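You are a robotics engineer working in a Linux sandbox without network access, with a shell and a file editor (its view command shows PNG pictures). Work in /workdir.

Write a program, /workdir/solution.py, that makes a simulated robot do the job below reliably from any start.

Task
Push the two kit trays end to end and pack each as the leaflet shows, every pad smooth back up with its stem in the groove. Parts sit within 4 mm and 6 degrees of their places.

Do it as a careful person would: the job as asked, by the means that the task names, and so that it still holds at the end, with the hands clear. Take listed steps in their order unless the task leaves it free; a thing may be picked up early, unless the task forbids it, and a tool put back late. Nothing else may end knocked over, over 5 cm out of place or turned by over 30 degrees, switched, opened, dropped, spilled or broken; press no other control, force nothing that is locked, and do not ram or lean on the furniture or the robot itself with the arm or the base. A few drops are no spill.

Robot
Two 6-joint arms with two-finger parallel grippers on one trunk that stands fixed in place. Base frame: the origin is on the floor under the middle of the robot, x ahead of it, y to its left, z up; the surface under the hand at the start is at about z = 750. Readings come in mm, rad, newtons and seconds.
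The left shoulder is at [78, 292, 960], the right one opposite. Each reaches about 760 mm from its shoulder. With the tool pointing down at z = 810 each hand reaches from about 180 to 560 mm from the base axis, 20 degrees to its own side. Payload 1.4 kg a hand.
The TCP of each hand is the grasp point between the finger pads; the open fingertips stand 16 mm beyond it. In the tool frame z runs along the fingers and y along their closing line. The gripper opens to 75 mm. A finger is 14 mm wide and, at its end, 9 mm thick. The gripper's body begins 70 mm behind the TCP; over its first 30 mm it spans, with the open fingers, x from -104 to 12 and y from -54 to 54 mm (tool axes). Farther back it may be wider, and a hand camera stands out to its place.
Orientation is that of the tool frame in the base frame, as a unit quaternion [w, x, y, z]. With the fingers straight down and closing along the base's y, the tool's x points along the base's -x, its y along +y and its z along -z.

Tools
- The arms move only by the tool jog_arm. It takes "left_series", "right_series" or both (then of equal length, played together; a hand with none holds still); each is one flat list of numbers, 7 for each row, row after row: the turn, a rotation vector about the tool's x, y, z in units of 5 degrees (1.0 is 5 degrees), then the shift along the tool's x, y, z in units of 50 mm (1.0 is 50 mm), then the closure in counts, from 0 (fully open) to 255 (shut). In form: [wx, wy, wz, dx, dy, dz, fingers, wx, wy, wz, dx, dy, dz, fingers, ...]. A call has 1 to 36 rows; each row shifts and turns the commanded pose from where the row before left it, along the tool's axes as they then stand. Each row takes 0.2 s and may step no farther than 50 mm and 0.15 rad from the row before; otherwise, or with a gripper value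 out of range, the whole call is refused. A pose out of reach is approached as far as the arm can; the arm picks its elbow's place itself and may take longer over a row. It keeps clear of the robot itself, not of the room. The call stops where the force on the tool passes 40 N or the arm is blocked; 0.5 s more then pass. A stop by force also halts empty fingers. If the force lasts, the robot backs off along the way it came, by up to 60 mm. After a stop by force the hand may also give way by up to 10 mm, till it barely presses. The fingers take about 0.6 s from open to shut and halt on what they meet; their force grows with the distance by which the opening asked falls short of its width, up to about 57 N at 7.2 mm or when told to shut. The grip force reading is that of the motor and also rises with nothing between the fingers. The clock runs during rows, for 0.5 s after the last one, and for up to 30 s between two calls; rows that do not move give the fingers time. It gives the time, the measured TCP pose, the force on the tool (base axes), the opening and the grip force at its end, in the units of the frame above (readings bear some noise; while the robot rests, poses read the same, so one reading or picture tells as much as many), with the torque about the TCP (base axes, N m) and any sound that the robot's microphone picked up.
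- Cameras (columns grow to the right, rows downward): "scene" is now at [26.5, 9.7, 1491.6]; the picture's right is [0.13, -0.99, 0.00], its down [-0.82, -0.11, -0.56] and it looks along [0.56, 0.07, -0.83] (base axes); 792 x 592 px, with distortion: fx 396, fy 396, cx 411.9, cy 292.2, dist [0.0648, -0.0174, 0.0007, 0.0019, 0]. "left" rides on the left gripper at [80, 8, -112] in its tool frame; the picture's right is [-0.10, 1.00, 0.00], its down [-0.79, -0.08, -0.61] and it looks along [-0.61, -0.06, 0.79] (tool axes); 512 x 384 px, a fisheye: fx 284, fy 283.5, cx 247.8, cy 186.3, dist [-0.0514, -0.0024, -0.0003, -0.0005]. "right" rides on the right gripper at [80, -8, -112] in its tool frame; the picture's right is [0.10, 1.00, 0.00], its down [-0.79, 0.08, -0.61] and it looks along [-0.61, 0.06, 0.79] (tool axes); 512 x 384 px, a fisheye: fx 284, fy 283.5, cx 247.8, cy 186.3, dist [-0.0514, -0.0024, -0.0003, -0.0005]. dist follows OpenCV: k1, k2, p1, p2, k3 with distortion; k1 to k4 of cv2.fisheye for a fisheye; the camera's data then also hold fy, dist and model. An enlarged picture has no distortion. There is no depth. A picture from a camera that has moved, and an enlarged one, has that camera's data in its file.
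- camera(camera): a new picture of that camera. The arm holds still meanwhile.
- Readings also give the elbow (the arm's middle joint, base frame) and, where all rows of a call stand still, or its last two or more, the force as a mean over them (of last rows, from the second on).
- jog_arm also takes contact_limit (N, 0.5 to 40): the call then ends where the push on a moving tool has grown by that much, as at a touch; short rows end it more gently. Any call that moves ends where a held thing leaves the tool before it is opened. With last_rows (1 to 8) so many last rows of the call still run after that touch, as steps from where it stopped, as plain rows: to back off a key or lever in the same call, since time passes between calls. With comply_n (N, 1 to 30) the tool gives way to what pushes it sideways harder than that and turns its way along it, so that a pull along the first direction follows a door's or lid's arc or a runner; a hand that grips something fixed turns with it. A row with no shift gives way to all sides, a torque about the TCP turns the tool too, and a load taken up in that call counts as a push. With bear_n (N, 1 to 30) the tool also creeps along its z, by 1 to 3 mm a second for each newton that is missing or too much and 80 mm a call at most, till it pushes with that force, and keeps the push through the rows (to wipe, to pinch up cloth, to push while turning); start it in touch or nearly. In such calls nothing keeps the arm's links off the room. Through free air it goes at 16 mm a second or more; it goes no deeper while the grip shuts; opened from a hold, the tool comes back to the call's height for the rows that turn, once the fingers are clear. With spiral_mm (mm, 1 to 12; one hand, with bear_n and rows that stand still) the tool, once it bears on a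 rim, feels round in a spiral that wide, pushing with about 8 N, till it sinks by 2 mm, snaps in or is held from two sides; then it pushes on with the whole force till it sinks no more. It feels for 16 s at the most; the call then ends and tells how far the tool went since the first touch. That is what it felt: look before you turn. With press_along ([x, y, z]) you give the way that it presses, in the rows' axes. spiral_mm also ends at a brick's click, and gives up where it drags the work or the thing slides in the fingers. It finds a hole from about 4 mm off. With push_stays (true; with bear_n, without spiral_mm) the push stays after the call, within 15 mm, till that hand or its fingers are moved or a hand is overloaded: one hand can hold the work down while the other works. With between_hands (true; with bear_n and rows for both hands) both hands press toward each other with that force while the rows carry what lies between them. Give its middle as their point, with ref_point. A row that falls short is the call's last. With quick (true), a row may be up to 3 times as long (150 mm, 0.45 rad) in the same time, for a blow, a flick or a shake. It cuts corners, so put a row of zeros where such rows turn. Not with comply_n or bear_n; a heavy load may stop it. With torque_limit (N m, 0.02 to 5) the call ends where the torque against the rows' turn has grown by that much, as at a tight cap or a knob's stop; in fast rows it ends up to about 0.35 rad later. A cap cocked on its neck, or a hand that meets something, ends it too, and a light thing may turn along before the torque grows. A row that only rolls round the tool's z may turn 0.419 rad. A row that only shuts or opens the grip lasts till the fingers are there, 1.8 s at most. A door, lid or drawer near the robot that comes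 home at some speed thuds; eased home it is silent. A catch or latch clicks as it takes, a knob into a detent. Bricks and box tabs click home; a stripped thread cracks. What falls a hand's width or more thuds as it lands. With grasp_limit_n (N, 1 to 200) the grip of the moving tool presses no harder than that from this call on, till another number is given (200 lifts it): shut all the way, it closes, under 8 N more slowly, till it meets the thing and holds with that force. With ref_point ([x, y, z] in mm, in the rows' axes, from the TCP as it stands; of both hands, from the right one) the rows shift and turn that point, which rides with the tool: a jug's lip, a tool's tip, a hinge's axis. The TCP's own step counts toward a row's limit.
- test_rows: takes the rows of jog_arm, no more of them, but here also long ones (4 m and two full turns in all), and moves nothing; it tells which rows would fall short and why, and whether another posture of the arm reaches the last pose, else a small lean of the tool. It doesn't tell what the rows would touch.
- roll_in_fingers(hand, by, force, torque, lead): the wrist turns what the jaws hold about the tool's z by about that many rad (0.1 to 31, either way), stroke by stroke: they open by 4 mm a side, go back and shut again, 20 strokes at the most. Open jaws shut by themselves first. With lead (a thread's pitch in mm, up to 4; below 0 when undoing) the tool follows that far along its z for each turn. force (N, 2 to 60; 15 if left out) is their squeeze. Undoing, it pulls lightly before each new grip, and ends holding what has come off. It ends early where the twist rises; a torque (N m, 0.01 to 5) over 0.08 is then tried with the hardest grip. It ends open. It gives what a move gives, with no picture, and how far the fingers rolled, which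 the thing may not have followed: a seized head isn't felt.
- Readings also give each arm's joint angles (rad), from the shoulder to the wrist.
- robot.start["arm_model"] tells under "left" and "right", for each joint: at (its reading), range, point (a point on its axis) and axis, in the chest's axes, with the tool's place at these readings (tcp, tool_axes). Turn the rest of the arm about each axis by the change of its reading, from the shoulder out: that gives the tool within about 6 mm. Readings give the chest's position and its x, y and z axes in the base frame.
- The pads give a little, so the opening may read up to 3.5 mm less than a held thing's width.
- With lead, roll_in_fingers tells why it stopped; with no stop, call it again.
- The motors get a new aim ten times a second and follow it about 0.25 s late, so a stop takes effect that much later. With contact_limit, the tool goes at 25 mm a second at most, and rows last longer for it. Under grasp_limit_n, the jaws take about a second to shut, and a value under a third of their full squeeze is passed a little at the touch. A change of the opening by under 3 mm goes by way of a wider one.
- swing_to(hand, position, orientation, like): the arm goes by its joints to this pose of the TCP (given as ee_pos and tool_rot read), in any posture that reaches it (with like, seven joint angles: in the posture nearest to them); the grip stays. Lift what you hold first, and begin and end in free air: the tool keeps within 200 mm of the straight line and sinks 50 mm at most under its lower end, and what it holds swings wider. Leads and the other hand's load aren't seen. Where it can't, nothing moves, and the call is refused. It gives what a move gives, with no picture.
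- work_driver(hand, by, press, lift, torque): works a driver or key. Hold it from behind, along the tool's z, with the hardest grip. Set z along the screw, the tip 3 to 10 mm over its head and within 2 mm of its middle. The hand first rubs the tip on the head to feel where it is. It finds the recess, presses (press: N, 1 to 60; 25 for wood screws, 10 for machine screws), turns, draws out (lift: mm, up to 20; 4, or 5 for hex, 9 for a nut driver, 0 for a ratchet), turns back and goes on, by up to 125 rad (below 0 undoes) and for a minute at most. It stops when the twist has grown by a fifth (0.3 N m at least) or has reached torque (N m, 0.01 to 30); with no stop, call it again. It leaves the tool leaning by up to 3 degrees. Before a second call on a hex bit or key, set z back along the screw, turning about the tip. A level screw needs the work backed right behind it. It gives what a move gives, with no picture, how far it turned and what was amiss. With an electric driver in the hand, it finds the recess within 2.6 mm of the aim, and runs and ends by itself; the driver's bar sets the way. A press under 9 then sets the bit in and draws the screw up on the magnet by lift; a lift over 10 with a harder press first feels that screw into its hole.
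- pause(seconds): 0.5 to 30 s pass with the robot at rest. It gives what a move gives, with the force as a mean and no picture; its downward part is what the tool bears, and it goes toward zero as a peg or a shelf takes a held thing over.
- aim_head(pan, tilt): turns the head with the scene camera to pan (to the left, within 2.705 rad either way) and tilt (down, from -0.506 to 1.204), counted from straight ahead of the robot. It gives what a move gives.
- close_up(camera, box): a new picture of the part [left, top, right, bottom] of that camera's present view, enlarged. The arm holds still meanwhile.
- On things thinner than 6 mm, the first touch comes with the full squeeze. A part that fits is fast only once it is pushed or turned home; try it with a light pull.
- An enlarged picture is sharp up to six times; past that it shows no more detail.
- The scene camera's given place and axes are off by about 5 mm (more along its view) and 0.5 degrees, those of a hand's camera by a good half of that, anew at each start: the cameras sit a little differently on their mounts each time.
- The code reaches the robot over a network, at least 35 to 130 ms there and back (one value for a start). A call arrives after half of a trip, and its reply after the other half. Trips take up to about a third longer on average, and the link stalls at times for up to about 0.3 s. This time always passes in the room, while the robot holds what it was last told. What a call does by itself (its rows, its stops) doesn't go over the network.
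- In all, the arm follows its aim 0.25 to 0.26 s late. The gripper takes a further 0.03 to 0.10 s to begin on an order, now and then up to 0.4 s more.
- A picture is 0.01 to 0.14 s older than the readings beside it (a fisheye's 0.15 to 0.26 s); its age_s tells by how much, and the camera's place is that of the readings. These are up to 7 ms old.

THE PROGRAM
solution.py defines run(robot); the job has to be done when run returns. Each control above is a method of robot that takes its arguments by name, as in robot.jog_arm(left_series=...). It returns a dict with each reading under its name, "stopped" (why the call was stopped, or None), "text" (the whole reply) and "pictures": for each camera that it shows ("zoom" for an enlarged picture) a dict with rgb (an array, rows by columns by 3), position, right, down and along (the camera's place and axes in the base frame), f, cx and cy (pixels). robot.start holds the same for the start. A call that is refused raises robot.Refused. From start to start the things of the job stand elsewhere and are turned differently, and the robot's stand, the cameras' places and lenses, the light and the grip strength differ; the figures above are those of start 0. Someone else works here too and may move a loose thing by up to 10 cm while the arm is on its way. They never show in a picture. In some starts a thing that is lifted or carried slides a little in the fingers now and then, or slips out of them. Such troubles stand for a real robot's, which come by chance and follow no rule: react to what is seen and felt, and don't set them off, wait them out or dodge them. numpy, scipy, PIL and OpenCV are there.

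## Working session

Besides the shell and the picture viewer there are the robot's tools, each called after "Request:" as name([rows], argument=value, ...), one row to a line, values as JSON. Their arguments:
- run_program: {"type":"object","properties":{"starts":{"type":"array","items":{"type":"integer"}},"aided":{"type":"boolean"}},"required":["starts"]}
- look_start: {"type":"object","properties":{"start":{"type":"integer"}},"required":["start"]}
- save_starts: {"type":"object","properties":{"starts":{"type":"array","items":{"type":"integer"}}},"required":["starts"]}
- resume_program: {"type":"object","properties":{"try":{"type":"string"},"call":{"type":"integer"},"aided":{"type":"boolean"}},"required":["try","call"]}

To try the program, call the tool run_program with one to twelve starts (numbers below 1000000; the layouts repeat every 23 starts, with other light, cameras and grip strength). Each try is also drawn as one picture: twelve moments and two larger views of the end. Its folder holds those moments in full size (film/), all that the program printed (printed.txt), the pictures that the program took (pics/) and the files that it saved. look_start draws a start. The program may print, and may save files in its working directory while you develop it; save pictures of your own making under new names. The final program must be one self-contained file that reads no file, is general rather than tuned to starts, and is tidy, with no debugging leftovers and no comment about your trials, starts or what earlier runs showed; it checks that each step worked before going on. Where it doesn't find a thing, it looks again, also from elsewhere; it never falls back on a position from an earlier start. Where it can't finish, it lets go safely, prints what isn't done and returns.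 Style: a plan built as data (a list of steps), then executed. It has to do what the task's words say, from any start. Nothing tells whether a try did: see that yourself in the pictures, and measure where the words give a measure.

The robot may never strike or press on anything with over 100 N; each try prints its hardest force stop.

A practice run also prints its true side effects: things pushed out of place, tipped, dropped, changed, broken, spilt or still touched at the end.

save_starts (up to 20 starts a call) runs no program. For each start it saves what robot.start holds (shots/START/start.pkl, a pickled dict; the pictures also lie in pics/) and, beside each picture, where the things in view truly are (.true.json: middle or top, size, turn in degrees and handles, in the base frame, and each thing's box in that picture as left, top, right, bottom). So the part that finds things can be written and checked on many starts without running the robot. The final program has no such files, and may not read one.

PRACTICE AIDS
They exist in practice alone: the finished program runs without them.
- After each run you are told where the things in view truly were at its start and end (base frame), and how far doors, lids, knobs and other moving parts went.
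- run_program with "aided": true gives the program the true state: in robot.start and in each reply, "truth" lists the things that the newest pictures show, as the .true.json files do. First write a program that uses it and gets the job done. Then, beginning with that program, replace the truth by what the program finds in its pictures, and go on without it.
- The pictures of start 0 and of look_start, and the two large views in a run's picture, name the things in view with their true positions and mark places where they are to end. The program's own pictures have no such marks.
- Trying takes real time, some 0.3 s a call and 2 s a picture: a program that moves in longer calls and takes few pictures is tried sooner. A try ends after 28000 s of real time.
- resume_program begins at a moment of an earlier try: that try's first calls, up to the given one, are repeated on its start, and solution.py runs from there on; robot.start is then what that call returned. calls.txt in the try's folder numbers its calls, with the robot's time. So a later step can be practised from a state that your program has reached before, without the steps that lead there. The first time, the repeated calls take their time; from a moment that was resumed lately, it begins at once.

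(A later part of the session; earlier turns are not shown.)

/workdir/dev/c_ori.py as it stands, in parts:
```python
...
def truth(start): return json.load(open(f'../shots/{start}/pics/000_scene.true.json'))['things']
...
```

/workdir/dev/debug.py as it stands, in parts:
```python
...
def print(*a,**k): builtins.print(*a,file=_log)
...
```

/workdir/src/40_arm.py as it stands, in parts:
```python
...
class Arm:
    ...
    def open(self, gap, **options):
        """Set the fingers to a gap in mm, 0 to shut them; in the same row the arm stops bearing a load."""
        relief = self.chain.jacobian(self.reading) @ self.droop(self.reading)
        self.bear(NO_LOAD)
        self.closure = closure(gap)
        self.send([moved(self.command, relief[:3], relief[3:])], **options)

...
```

```bash
cd /workdir; cat > dev/rh.py <<'E'
import json,sys,math,numpy as np
d='/workdir/runs/'+sys.argv[1]; S=[(int(l.split(' call ')[1].split()[0]),l.split()[1],l.split('ROW')[1].strip()) for l in open(d+'/log.txt') if 'ROW' in l]
L=[json.loads(l) for l in open(d+'/truth.jsonl')]; o=[]
for n,s,r in S:
    T=[sorted([t for t in l[2] if t[0]=='kit tray'],key=lambda t:t[1][1]) for l in L if l[0]<=n]; a,b=[t for t in T if len(t)==2][-1]
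    o.append('#%s %.0f/%.0f'%(s,math.dist(a[1],b[1]),236.2-float(r.strip('[]').split()[1])))
print(sys.argv[1],' '.join(o))
E
for r in 079_start62 077_start49 077_start44 077_start43; do python dev/rh.py $r; done; awk '/^== 17/,/^== 18/' runs/079_start62/log.txt | cut -c1-120; v=$(awk '/^== 17/,/^== 18/' runs/079_start62/log.txt | grep -o "v[0-9]*" | head -1 | tr -d v); python - <<E
import cv2
im=cv2.imread('/workdir/runs/079_start62/v$v.jpg'); print(im.shape); h,w=im.shape[:2]
c=im[:, w//2-130:w//2+130]; s=im.shape[0]
cv2.imwrite('/workdir/v/a.png',cv2.hconcat([cv2.resize(im,(int(w*500/h),500)),cv2.resize(im[h//4-40:h//4+85,w//2-60:w//2+40],(400,500),interpolation=cv2.INTER_CUBIC)])[:, :1600])
E
```

```text
079_start62 #3 237/237 #4 237/237 #5 236/237 #6 236/237 #7 236/237 #8 236/237 #9 236/237 #10 236/237 #11 236/237 #12 236/237 #13 236/237 #14 236/237 #11 241/237 #12 241/237 #17 241/237 #18 241/237 #19 241/237
077_start49 #3 237/237 #4 238/237 #5 239/238 #6 239/238 #7 237/236 #8 238/236 #9 238/236 #10 238/237 #11 238/237 #12 238/237 #13 238/237 #14 238/237 #11 242/237 #12 242/237 #17 242/237 #18 242/237 #19 242/237
077_start44 #3 237/237 #4 237/237 #5 235/237 #6 235/237 #7 235/237 #8 235/237 #9 236/237 #10 236/236 #11 236/236 #12 236/236 #13 236/236 #14 236/236 #11 240/237 #12 240/237 #17 240/237 #18 240/237 #19 240/237
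077_start43 #3 236/236 #4 236/236 #5 235/236 #6 235/236 #7 235/236 #8 235/236 #9 236/236 #10 239/236 #11 239/236 #12 239/236 #13 239/236 #14 239/238 #11 239/238 #12 239/238 #17 239/238 #18 239/238 #19 239/238
== 17 check that the trays still stand end to end call 584 t 785 real 1413 ROW [ 0.  -0.8  0.5]
  v188 s tray 2: True 0.54/0.97 L752 d=[-0.1, -0.2, 0.0, -0.0, 0.0, -0.0]
  v188 s tray 1: True 0.93 L752 d=[-0.0, -0.0, -0.0, 0.0, 0.0, -0.0]
== 18 straighten the left pouch call 586 t 791 real 1419 ROW [-0.  -1.   0.5]
(588, 792, 3)
```

View /workdir/v/a.png

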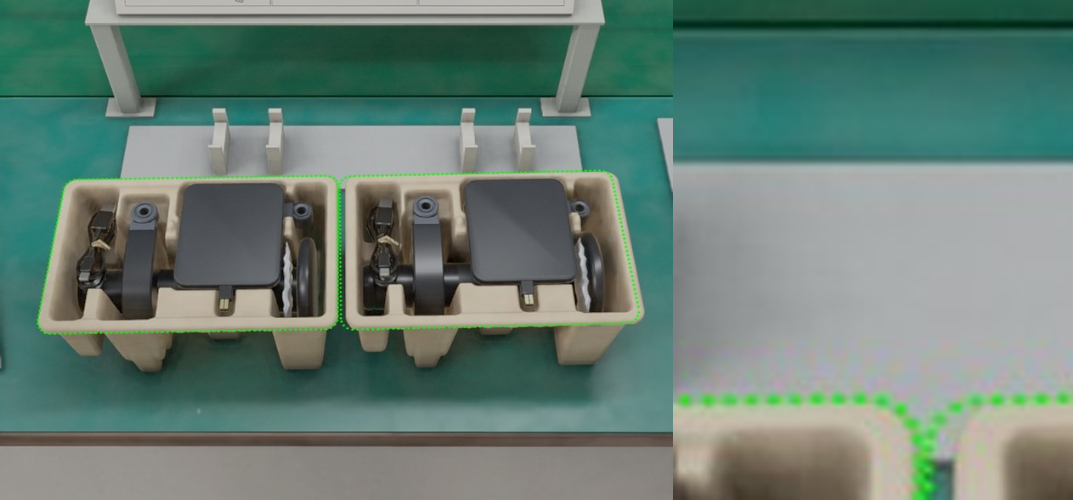

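```bash
cd /workdir; wc -l src/*.py; cat src/60_trays.py
```

```text
  191 src/10_geometry.py
  125 src/20_shapes.py
  379 src/30_vision.py
  233 src/40_arm.py
  112 src/50_sight.py
  103 src/55_bench.py
  193 src/60_trays.py
  331 src/70_parts.py
   87 src/80_pouches.py
  101 src/90_plan.py
 1855 total

# ---------------------------------------------------------------- pushing the trays

PITCH = 236.2
GYRATION = 90.0
SLACK = 20.0
Spot = collections.namedtuple("Spot", "point way")
SIDES = [Spot(np.array([-73.5 * sign, y, 106]), np.array([sign, 0, 0])) for sign in (1, -1) for y in (-85, 0, 85)]
ENDS = [Spot(np.array([0, -117.5 * sign, 106]), np.array([0, sign, 0])) for sign in (1, -1)]
INNER_SIDES = [Spot(np.array([x, y, 106]), np.array([np.sign(x), 0, 0]))
               for x, y in ((-63, 49), (-32, 5), (-63, -86), (64, 89), (11.5, 12), (64, -92))]
INNER_ENDS = [Spot(np.array([0, 105 * sign, 106]), np.array([0, sign, 0])) for sign in (1, -1)]
WEDGE = pose((-3.2, 0, 0)) @ about("y", -25) @ DOWN
WEDGE_HALF = 9.0


def shortfall(spot, now, goal):
    """How far a spot of a tray still has to go along its way."""
    return (carry(goal, spot.point) - carry(now, spot.point)) @ now[:3, :3] @ spot.way


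def leverage(spot):
    return np.cross(spot.point, spot.way)[2] / GYRATION


def behind(spot, now, distance):
    """The pose of the shut fingers at some distance before a spot of a tray."""
    point = carry(now, spot.point - spot.way * (WEDGE_HALF + distance))
    return flat(*point, wrapped(4 * heading(now)) / 4) @ WEDGE


def pusher(bench, tray, spot):
    """The arm that gets to a spot of a tray, if any; the nearer one is preferred."""
    now = bench.place(tray)
    start = behind(spot, now, 9)
    if bench.clearance(carry(start, np.vstack([hand_points(0), block((-7, 7), (-8, 8), (8, 16))])), tray) < 3:
        return None
    able = [arm for arm in bench.arms if min(arm.spare(start), arm.spare(raised(start, 32))) > 4]
    return min(able, key=lambda arm: arm is not bench.nearer_arm(now[:3, 3]), default=None)


def push(bench, tray, goal, spot):
    """Push one spot of a tray with the shut fingers, until it has come far enough."""
    arm = bench.use(pusher(bench, tray, spot))
    arm.closure = 255
    arm.move(arm.within_reach(raised(behind(spot, bench.place(tray), 9), 55)))
    bench.expect(arm, tray)
    start, way = behind(spot, bench.place(tray), 9), bench.place(tray)[:3, :3] @ spot.way
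    arm.settle(raised(start, 28), 2)
    arm.settle(start, 2)
    extra = 0
    for _ in range(10):
        now = bench.place(tray)
        needed = min(shortfall(spot, now, goal), 70)
        if needed < 0.6:
            break
        free = difference(behind(spot, now, 0), arm.hand)[:3] @ way
        gone = difference(arm.hand, start)[:3] @ way
        stroke = needed + max(free - 2, 0)
        arm.move(arm.within_reach(moved(start, way * (gone + stroke + extra))), pace=15, free=False)
        advance = difference(arm.hand, start)[:3] @ way - gone
        extra = np.clip(extra + min(0.8 * (stroke - advance) + (advance < 0.3), 3), 0, 14)
        slid = max(advance - free, 0) / (1 + leverage(spot) ** 2)
        bench.world.shift(tray, moved(now, way * slid, (0, 0, slid * leverage(spot) / GYRATION)),
                          sigmas((2 + slid / 10, 2 + slid / 10, 0), (0, 0, 1 + slid / 15)))
        bench.track(arm, tray)
    back = moved(arm.hand, -5 * way)
    arm.move(back, raised(back, 25), arm.within_reach(raised(back, 55)), pace=20)


def follow_trays(bench):
    """Packed parts go where their trays go."""
    for part, tray in bench.packed.items():
        bench.world.put(part, bench.place(tray) @ PACKING[part.kind.name].seat, sigmas(2, 3))


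def slide(bench, tray, goal, within):
    """Push a tray to a pose, each time at the spot that helps most; goal gives that pose."""
    for pushes in range(14):
        bench.locate(*bench.trays)
        follow_trays(bench)
        now, aim = bench.place(tray), goal()
        if max(shortfall(spot, now, aim) for spot in SIDES + ENDS) < within + 0.15 * pushes:
            return
        usual, spare = (SIDES + ENDS, []) if tray in bench.packed.values() else (SIDES + INNER_ENDS, INNER_SIDES)
        uses = [(weight * shortfall(spot, now, aim) / math.hypot(1, leverage(spot)), spot)
                for spots, weight in ((usual, 1), (spare, 0.7)) for spot in spots]
        uses.sort(key=lambda use: -use[0])
        spot = next((spot for use, spot in uses if use > 0.5 and pusher(bench, tray, spot)), None)
        if spot is None:
            break
        push(bench, tray, aim, spot)
    raise Trouble(f"{tray.name} does not come to its place")


def spin(bench, tray):
    """Turn a tray on the spot as far as the wrist goes, with the open fingers loose in its trough."""
    def in_trough(turn, flip):
        return start @ about("z", turn) @ flat(-10, -21.7, 100, flip) @ WEDGE

    def within_reach(flip):
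        turns = np.linspace(0, -heading(start) - math.copysign(SLACK, heading(start)), 20)
        return list(itertools.takewhile(
            lambda turn: min(arm.spare(raised(in_trough(turn, flip), height)) for height in (0, 32)) > 20, turns))

    start = bench.place(tray)
    arm = bench.use(bench.nearer_arm(start[:3, 3]))
    flip = max((0, 180), key=lambda each: len(within_reach(each)))
    if len(within_reach(flip)) < 2:
        raise Trouble(f"{tray.name} can't be turned where it stands")
    whole = within_reach(flip)[-1]
    arm.closure = closure(62)
    arm.move(arm.within_reach(raised(in_trough(0, flip), 65)))
    bench.expect(arm, tray)
    start = bench.place(tray)
    arm.settle(raised(in_trough(0, flip), 32), 2)
    arm.move(in_trough(0, flip), pace=15, free=False)
    turns = np.linspace(0, whole, math.ceil(abs(whole) / 35) + 1)
    for last, turn in zip(turns, turns[1:]):
        arm.move(in_trough((last + turn) / 2, flip), in_trough(turn, flip), pace=30)
        bench.world.shift(tray, start @ about("z", turn - math.copysign(SLACK, whole)), sigmas((6, 6, 0), (0, 0, 4)))
        bench.track(arm, tray)
    loose = in_trough(wrapped(heading(bench.place(tray)) - heading(start)), flip)
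    arm.move(loose, raised(loose, 30), arm.within_reach(raised(loose, 65)), pace=20)


def lay_out_row(bench):
    """Where the trays are to meet: in reach of both arms, and clear of the parts."""
    def span(*kinds):
        return np.concatenate([carry(bench.place(thing), thing.shape.points)[:, 1]
                               for kind in kinds for thing in bench.things[kind]])

    posts = max(bench.place(post)[0, 3] for post in bench.things["post"])
    x, y = bench.place(bench.trays[1])[:2, 3]
    middle = np.clip(np.clip(y - PITCH / 2, -10, 30), span("link", "cable").max() + PITCH + 20,
                     span("pad").min() - PITCH - 20)
    return np.clip(x, posts - 190, posts - 174), middle, posts - 190


def turn_trays(bench):
    """Bring the grooves of both trays to the robot's side."""
    bench.locate(*bench.trays)
    bench.row = bench.row or lay_out_row(bench)
    for tray, other, outward in zip(bench.trays, bench.trays[::-1], (-1, 1)):
        for _ in range(4):
            now = bench.place(tray)
            if abs(heading(now)) < 25:
                break
            y = outward * max(outward * now[1, 3], outward * bench.place(other)[1, 3] + 268)
            slide(bench, tray, lambda: flat(bench.row[2], y, TABLE, heading(now)), 5)
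            spin(bench, tray)
        else:
            raise Trouble(f"{tray.name} does not turn round")


def beside(bench, tray, gap=0.0):
    """Where a tray belongs, end to end with the other one."""
    index = bench.trays.index(tray)
    other = bench.place(bench.trays[1 - index])
    return flat(*other[:3, 3], heading(other)) @ pose((0, (PITCH + gap) * (2 * index - 1), 0))


def join_trays(bench):
    """Push one tray to its place in the row, then the other up to it."""
    bench.locate(*bench.trays)
    x, middle, _ = bench.row
    goals = [flat(x, middle + side * PITCH / 2, TABLE, 0) for side in (-1, 1)]
    first = 0 if bench.place(bench.trays[0])[1, 3] > goals[0][1, 3] else 1
    second = bench.trays[1 - first]
    slide(bench, bench.trays[first], lambda: goals[first], 6)
    if np.abs(difference(beside(bench, second), bench.place(second))[:2]).max() > 15:
        slide(bench, second, lambda: beside(bench, second, 10), 5)
    slide(bench, second, lambda: beside(bench, second), 1.4)


def parting(bench):
    """How far the trays are from standing end to end, in mm."""
    return max(np.linalg.norm((beside(bench, tray) - bench.place(tray))[:2, 3]) for tray in bench.trays)


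def keep_joined(bench, within=6):
    """Push the trays together again if they have come apart."""
    if parting(bench) > within:
        bench.use(None)
        bench.locate(*bench.trays)
    if parting(bench) > within:
        join_trays(bench)


def check_row(bench):
    bench.use(None)
    bench.locate(*bench.trays)
    keep_joined(bench, 3.2)
```

```bash
cd /workdir; cat src/70_parts.py
```

```text
# ---------------------------------------------------------------- packing the parts
# seat: a part's place in its tray; play: how it may lie there; stops: the offsets from there through which it is brought in free air;
# touches: those that follow, where it may bear on the tray, the last being as near as the fingers get;
# slack: how far short of that it may be let go; trim: the axes along which it is set right there after a last look;
# nudges: shifts to try if it sticks; shake: how far the opened fingers move sideways to shake it home;
# limits: how far from its seat it may be seen to lie; spot: where a fingertip can press on it;
# rest: where on a tray it can lie for a new grip; holds: the ways to hold it, best first;
# leans: how far the hand may lean sideways as it takes it; width: of what is gripped; force: the squeeze; mass: in kg.

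def holds(corner, tilts, rolls=(0,)):
    """Poses of the hand with the fingertips' lowest edge at a point of a part."""
    return [pose(corner) @ about("z", roll) @ about("y", -tilt) @ DOWN @ pose((-7, 0, -16)) for tilt in tilts for roll in rolls]


def pouch_seat(pitch):
    """How a pouch lies at a pitch: on the post's shaft, and against the tray's near wall."""
    sin, cos = math.sin(pitch * DEG), math.cos(pitch * DEG)
    x = 33 * cos + 30 * sin - 62.5
    return pose((x, -76.7, 53.3 + (19.1 + (x + 10) * sin) / cos)) @ about("y", -pitch)


Stop = collections.namedtuple("Stop", "z x y pitch yaw", defaults=(0, 0, 0, 0))
Packing = collections.namedtuple("Packing", 
                                 "seat play stops touches slack trim nudges shake limits spot blind_drag rest holds leans width force mass")
ALONG, AROUND = [(0, 0, 0), (-1.2, 0, 0), (1.2, 0, 0)], [(0, 0, 0), (-1, -1.5, 0), (1, 1.5, 0), (-1.5, 1.5, 0)]
POUCH_PITCH = 12
PACKING = {
    "post": Packing(
        seat=pose((-10.2, 2, 53.3)) @ about("y", -2), play=sigmas((1.2, 1.2, 0.6), (0.4, 5, 0.7)),
        stops=[Stop(100), Stop(68), Stop(34), Stop(10, x=-1)], touches=[Stop(2.8, x=-2)], slack=7, trim=(1, 1, 1),
        nudges=AROUND, shake=False, limits=sigmas((8, 9, 5), 9), spot=(54.1, 44.9, 42.9), blind_drag=0, rest=None,
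        holds=holds((0.5, 44.9, 22), (38, 40, 35, 30)) + holds((-5, 44.9, 25), (38, 40, 42, 44)), leans=[0],
        width=24, force=200, mass=0.37),
    "link": Packing(
        seat=pose((44.7, -40.5, 74)), play=sigmas((1.5, 2, 0.7), (1, 2, 1.5)),
        stops=[Stop(34, x=0.8, y=-3.5), Stop(24, x=0.8, y=-3.5)], touches=[Stop(19, x=0.8, y=-1)], slack=4, trim=(0, 1, 0),
        nudges=AROUND, shake=False, limits=sigmas((5.5, 3.2, 6), 6), spot=(0, 0, 14.2), blind_drag=-1,
        rest=pose((-48, -20, 102)),
        holds=holds((0, 0, 9.2), (15, 20, 25, 10, 30, 5, 35, 0, 40, 45, -5), (90, -90)), leans=[0],
        width=17, force=40, mass=0.05),
    "pad": Packing(
        seat=pose((14, -27.8, 95)), play=sigmas((2, 2, 0.7), (1, 1, 2)),
        stops=[Stop(z, x=-2.5, y=-1.1, pitch=6.5) for z in (22, 8)],
        touches=[Stop(3.7, x=-2.5, y=-1.1, pitch=6.5), Stop(3.7, x=2, y=-0.3, pitch=6.5), Stop(1.7, x=1.5, y=-0.3, pitch=3.2)],
        slack=5.5, trim=None,
        nudges=ALONG, shake=True, limits=sigmas((5, 3.5, 3), 4), spot=(0, 0, 8), blind_drag=-1, rest=None,
        holds=holds((-62.5, 0, 2.5), (30, 35, 40, 45, 50)) + holds((-65, 0, 2.5), (24, 18)) + holds((-66.5, 0, 2.5), (12, 6)),
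        leans=[0], width=8.4, force=200, mass=0.08),
    "pouch": Packing(
        seat=pouch_seat(POUCH_PITCH), play=sigmas(2.5, 4),
        stops=[Stop(z, x=-1.7, pitch=9) for z in (38, 26, 16)], touches=[Stop(7.3, x=-1.2, pitch=2), Stop(5.3, x=-3.7, pitch=2)],
        slack=5, trim=None, nudges=[(0, 0, 0), (-4.5, -0.7, 0), (-9, 0, 0), (2.5, -1.5, 0), (0, 1.5, 0)], shake=False, limits=None, spot=None, blind_drag=0, rest=None,
        holds=holds((24, 0, 24.5), (0, 5, -5, 10, 15, 20)), leans=[0, 3, 6, 9, 12, 15, 18], width=6, force=40, mass=0.01),
    "cable": Packing(
        seat=pose((13, 88, 71)) @ about("y", 10.5), play=sigmas((2.5, 3.5, 1), (3, 1.5, 4)),
        stops=[Stop(47, x=1), Stop(34, x=1)], touches=[Stop(30.5, x=1)], slack=5, trim=(0, 1, 0),
        nudges=AROUND, shake=False, limits=sigmas((8, 3, 7), (10, 6, 3.7)), spot=(-24, 2.5, 15), blind_drag=6,
        rest=pose((14, -27.8, 103)),
        holds=holds((-3, 0.5, 2.4), (20, 25, 15, 30, 10, 35, 5, 0)), leans=[0, 4, 8], width=17, force=25, mass=0.02)}
Grip = collections.namedtuple("Grip", "room arm pick hold")
CARRYING = TABLE + 128


def opening(packing):
    return packing.width + min(20, 2 * packing.width)


def offset(seat, stop):
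    return moved(seat, (stop.x, stop.y, stop.z), (0, stop.pitch * DEG, stop.yaw * DEG))


def room_at(arm, packing, goal, hold):
    """The room that an arm has left as it brings a part to a pose."""
    return min(arm.spare(offset(goal, stop) @ hold) for stop in (packing.stops[0], packing.touches[-1])) - 3


def choose_grip(bench, part, source, goal):
    """The grip that leaves most room at both ends of a part's way; room below 0 means there is none."""
    packing, grips = PACKING[part.kind.name], []
    points = hand_points(opening(packing))
    for arm, (rank, hold) in itertools.product(bench.arms, enumerate(packing.holds)):
        there = room_at(arm, packing, goal, hold)
        corner = pose(carry(hold, (7, 0, 16)))
        outward = np.sign((source[:3, 3] - arm.chain.points[0]) @ source[:3, 1])
        for lean in packing.leans if there > -3 else ():
            pick = corner @ about("x", outward * lean) @ inverse(corner) @ hold
            here = min(arm.spare(raised(source @ pick, height)) for height in (0, 20)) - 3
            if here > -3:
                room = min(there, here, 2 * bench.clearance(carry(source @ pick, points), part))
                failures = sum(np.allclose(pick, failed, atol=0.1) for failed in part.failed_picks)
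                grips.append((min(room, 13) - 2 * rank / len(packing.holds) - 0.9 * lean - 3 * failures,
                              Grip(room, arm, pick, hold)))
    return max(grips, key=lambda each: each[0])[1] if grips else Grip(-1000, None, None, None)


def cross_over(bench, arm, goal, part=None):
    """Bring a hand to a pose by way of a height that clears the trays."""
    def aloft(frame):
        points = carry(inverse(arm.hand) @ bench.place(part), part.shape.bulk) if part else [(0, 0, 20)]
        return arm.within_reach(raised(frame, max(0, CARRYING - carry(frame, points)[:, 2].min())))

    arm.move(aloft(arm.hand), aloft(goal), goal)


def pick_up(bench, part, grip):
    packing, arm, world = PACKING[part.kind.name], bench.use(grip.arm), bench.world

    def over(distance, aside=0):
        frame = bench.place(part) @ grip.pick @ pose((0, aside, -distance))
        return arm.within_reach(frame) if distance else frame

    def straddle(number, share, aside):
        """Lower the fingers on both sides of the part; narrower and to one side they miss what stands beside it."""
        spare = (opening(packing) - packing.width) * share
        arm.closure = closure(packing.width + spare)
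        arm.settle(over(14, aside * spare), 2)
        return arm.work_to(over(0, aside * spare)) and (arm.hand - over(0))[2, 3] < 2 + number / 2

    arm.closure = closure(opening(packing))
    cross_over(bench, arm, over(95))
    bench.expect(arm, part)
    part.failed_picks.append(grip.pick)
    arm.move(over(32))
    bench.expect(arm, part)
    if not any(straddle(number, *way) for number, way in enumerate(((1, 0), (0.65, 0), (0.6, 1 / 3), (0.6, -1 / 3)))):
        raise Trouble(f"the fingers do not get round {part.name}")
    before = arm.hand
    arm.open(0, grasp_limit_n=packing.force)
    if abs(arm.gap - packing.width + 1) > 4 or (arm.hand - before)[2, 3] > 2.7:
        raise Trouble(f"{part.name} is not properly between the fingers ({arm.gap:.0f} mm)")
    part.failed_picks, part.origin = [], bench.place(part)
    slip = inverse(arm.hand) @ over(0)
    held = arm.hand @ pose((slip[0, 3], 0, slip[2, 3]), (0, to_six(slip)[4], 0)) @ inverse(grip.hold)
    world.put(part, held, sigmas((1.2, 1, 1.2), (1.5, 2.5, 1.5)), arm)
    arm.bear(Load(packing.mass, carry(part.frame, part.shape.middle)))
    arm.move(arm.within_reach(raised(arm.hand, 25)), pace=15)


def line_up(bench, part, tray):
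    """See how a part sits in the fingers, and where its tray is; the head sees too little of a held post."""
    arm = part.holder
    if arm.gap < PACKING[part.kind.name].width - 4:
        raise Trouble(f"{part.name} slipped out of the fingers")
    bench.world.loosen(part, sigmas((1, 0.2, 1), (0.3, 2, 0.3)), inverse(part.frame))
    tray_seen = bench.sight.look(arm, part, tray)[-1]
    return bench.sight.look(None, *[part] * (part.kind.name != "post"), tray)[-1] or tray_seen


def shake_home(arm):
    """Wag the opened fingers, until they no longer find a part standing up between them."""
    middle, gap = raised(arm.hand, 0.5), arm.gap
    for reach in (5, 7, 9):
        for side in (-1, 1, 0):
            arm.move(moved(middle, (0, side * reach, 0)), pace=5, free=False)
        arm.open(0)
        home = arm.gap < 3
        arm.open(gap)
        if home:
            break


def let_go(bench, part, frame, spread, shake=False):
    """Open the fingers a little, so that a part comes to lie at about a pose, and lift them clear."""
    arm = part.holder
    bench.world.put(part, frame, spread)
    arm.open(arm.gap + 4.5)
    if shake:
        shake_home(arm)
    arm.move(arm.within_reach(raised(arm.hand, 22)), pace=10)


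def put_down(bench, part, tray, packing):
    arm, seat, stops, touches = bench.use(part.holder), packing.seat, packing.stops, packing.touches

    def over(stop, nudge=(0, 0, 0)):
        return bench.place(tray) @ pose(nudge) @ offset(seat, stop) @ inverse(bench.place(part)) @ arm.hand

    def lower(nudge):
        for stop in stops:
            if not arm.work_to(over(stop, nudge)):
                return False
        for stop in touches:
            arm.press(over(stop, nudge))
        return (arm.hand - over(touches[-1]))[2, 3] < packing.slack

    cross_over(bench, arm, arm.within_reach(raised(over(stops[0]), 25)), part)
    line_up(bench, part, tray)
    for nudge in packing.nudges:
        arm.settle(over(stops[0], nudge), 2)
        if not line_up(bench, part, tray):
            raise Trouble(f"{tray.name} is not where it was")
        if lower(nudge):
            break
    else:
        raise Trouble(f"{part.name} does not go down into its place")
    for _ in range(2 if packing.trim else 0):
        line_up(bench, part, tray)
        miss = difference(over(touches[-1]), arm.hand)[:3] * packing.trim
        if np.abs(miss).max() < 1.2:
            break
        arm.press(moved(arm.hand, miss), within=0.9)
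    let_go(bench, part, bench.place(tray) @ seat, packing.play, packing.shake)
    arm.closure = 0
    arm.move(arm.within_reach(raised(arm.hand, 60)))


def hover(bench, arm, tray, packing):
    """Bring a hand over a seat, and see the tray from there."""
    x, y, _ = carry(bench.place(tray) @ packing.seat, packing.spot)
    arm.closure = 0
    arm.move(arm.within_reach(pose((x - 15, y, TABLE + 180)) @ about("y", -10) @ DOWN))
    bench.expect(arm, tray)


def misfit(bench, arm, part, tray):
    """How far a packed part is seen to lie from its seat, as a share of its limits."""
    packing = PACKING[part.kind.name]
    hover(bench, arm, tray, packing)
    bench.world.put(part, bench.place(tray) @ packing.seat, packing.play)
    seen = bench.sight.look(arm, part)[0], bench.sight.look(None, *bench.trays, part)[-1]
    offsets = to_six(inverse(bench.place(tray) @ packing.seat) @ bench.place(part))
    return np.abs(offsets / packing.limits).max() if any(seen) else math.inf


def pointing(arm, point, tilt):
    """A hand's attitude for touching a point: tilted as told, or more if only that reaches it."""
    attitudes = [about("y", -each) @ DOWN for each in range(tilt, 35, 5)]
    return next((each for each in attitudes if arm.spare(pose(point) @ each @ pose((0, 0, -16))) > 9), attitudes[-1])


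def coax(arm, spot, drag=(0, 0)):
    """Press the shut fingertips lightly on a spot and drag them; returns how far above it they came to rest."""
    start = pose(spot) @ pointing(arm, spot, 10) @ pose((-3, 0, -16))
    arm.closure = 255
    arm.move(arm.within_reach(raised(start, 30)))
    arm.work_to(raised(start, 12), 2)
    arm.move(raised(start, -6), pace=5, free=False)
    height = (arm.hand - start)[2, 3]
    if any(drag):
        arm.move(moved(start, (*drag, -6)), pace=3, free=False)
    arm.move(raised(arm.hand, 20), arm.within_reach(raised(arm.hand, 55)), pace=15)
    return height


def tamp_post(bench, arm, tray):
    """A packed post can roll so that its eye stays in the air: press that down."""
    packing = PACKING["post"]
    coax(arm, carry(bench.place(tray) @ packing.seat, packing.spot))


def level_pad(bench, arm, tray):
    """A packed pad's edge can stay on the tray's rim: feel for that, and draw it off."""
    near, far = (carry(bench.place(tray) @ PACKING["pad"].seat, (x, 0, 8)) for x in (-25, 40))
    for side in (-7, 7, -10, 10, None):
        rise = coax(arm, far) - coax(arm, near)
        if abs(rise) < 2:
            return
        if side:
            coax(arm, far if rise > 0 else near, (-math.copysign(10, rise), side))
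    print("a pad does not feel level")


def bed_in(bench, kind, index):
    """See that a packed part lies in its seat, and help it there if it doesn't."""
    packing, helps = PACKING[kind], {"post": tamp_post, "pad": level_pad}
    arm, tray = bench.use(bench.arms[index]), bench.trays[index]
    part = bench.content(tray, kind)
    if kind in helps:
        hover(bench, arm, tray, packing)
        helps[kind](bench, arm, tray)
    for attempt in range(4):
        if misfit(bench, arm, part, tray) < 1:
            return
        here, there = (carry(frame, packing.spot) for frame in (bench.place(part), bench.place(tray) @ packing.seat))
        drag = (there - here)[1] if abs(there - here)[1] > 0.1 else packing.blind_drag
        if attempt < 3:
            coax(arm, here, (0, drag + math.copysign(4 + attempt, drag) if packing.blind_drag else 0))
    print(f"{part.name} is not seen to lie exactly in its place")


def fetch(bench, kind, goal):
    """Take a loose part of a kind, so that it gets to a pose or else to a rest on the way there."""
    packing = PACKING[kind]
    loose = [part for part in bench.things[kind] if part not in bench.packed]
    grips = {part: choose_grip(bench, part, bench.place(part), goal) for part in loose}
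    part = max(loose, key=lambda each: min(grips[each].room, 10) - 0.01 * np.linalg.norm((bench.place(each) - goal)[:3, 3]))
    grip = grips[part]
    if grip.room < 0 and packing.rest is not None:
        rests = [bench.place(stand) @ packing.rest for stand in bench.trays]
        firsts = [choose_grip(bench, part, bench.place(part), rest) for rest in rests]
        grip = max((first._replace(room=min(first.room, choose_grip(bench, part, rest, goal).room))
                    for first, rest in zip(firsts, rests)), key=lambda each: each.room)
    if grip.room < 0:
        raise Trouble(f"there is no grip that takes {part.name} to its tray")
    pick_up(bench, part, grip)
    return part


def put_in(bench, kind, index):
    """Put one part of a kind into a tray, with a new grip on the way if need be."""
    def room_to(frame):
        return room_at(part.holder, packing, frame, inverse(bench.place(part)) @ part.holder.hand)

    def room_via(stand):
        rest = bench.place(stand) @ packing.rest
        return min(room_to(rest), choose_grip(bench, part, rest, goal).room)

    packing, tray = PACKING[kind], bench.trays[index]
    if bench.content(tray, kind):
        return
    part = next((part for part in bench.things[kind] if part.holder), None)
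    if not part:
        keep_joined(bench, 2.8 if (kind, index) == ("pouch", 1) else 6)
    goal = bench.place(tray) @ packing.seat
    part = part or fetch(bench, kind, goal)
    if packing.rest is not None and room_to(goal) < -1:
        resting = packing._replace(seat=packing.rest, stops=[Stop(16), Stop(5)], touches=[Stop(1.5)], trim=None)
        put_down(bench, part, max(bench.trays, key=room_via), resting)
        part = fetch(bench, kind, goal)
    try:
        put_down(bench, part, tray, packing)
    finally:
        if not part.holder:
            bench.packed[part] = tray


def pack(bench, kind, index):
    put_in(bench, kind, index)
    if PACKING[kind].limits is not None:
        bed_in(bench, kind, index)
```

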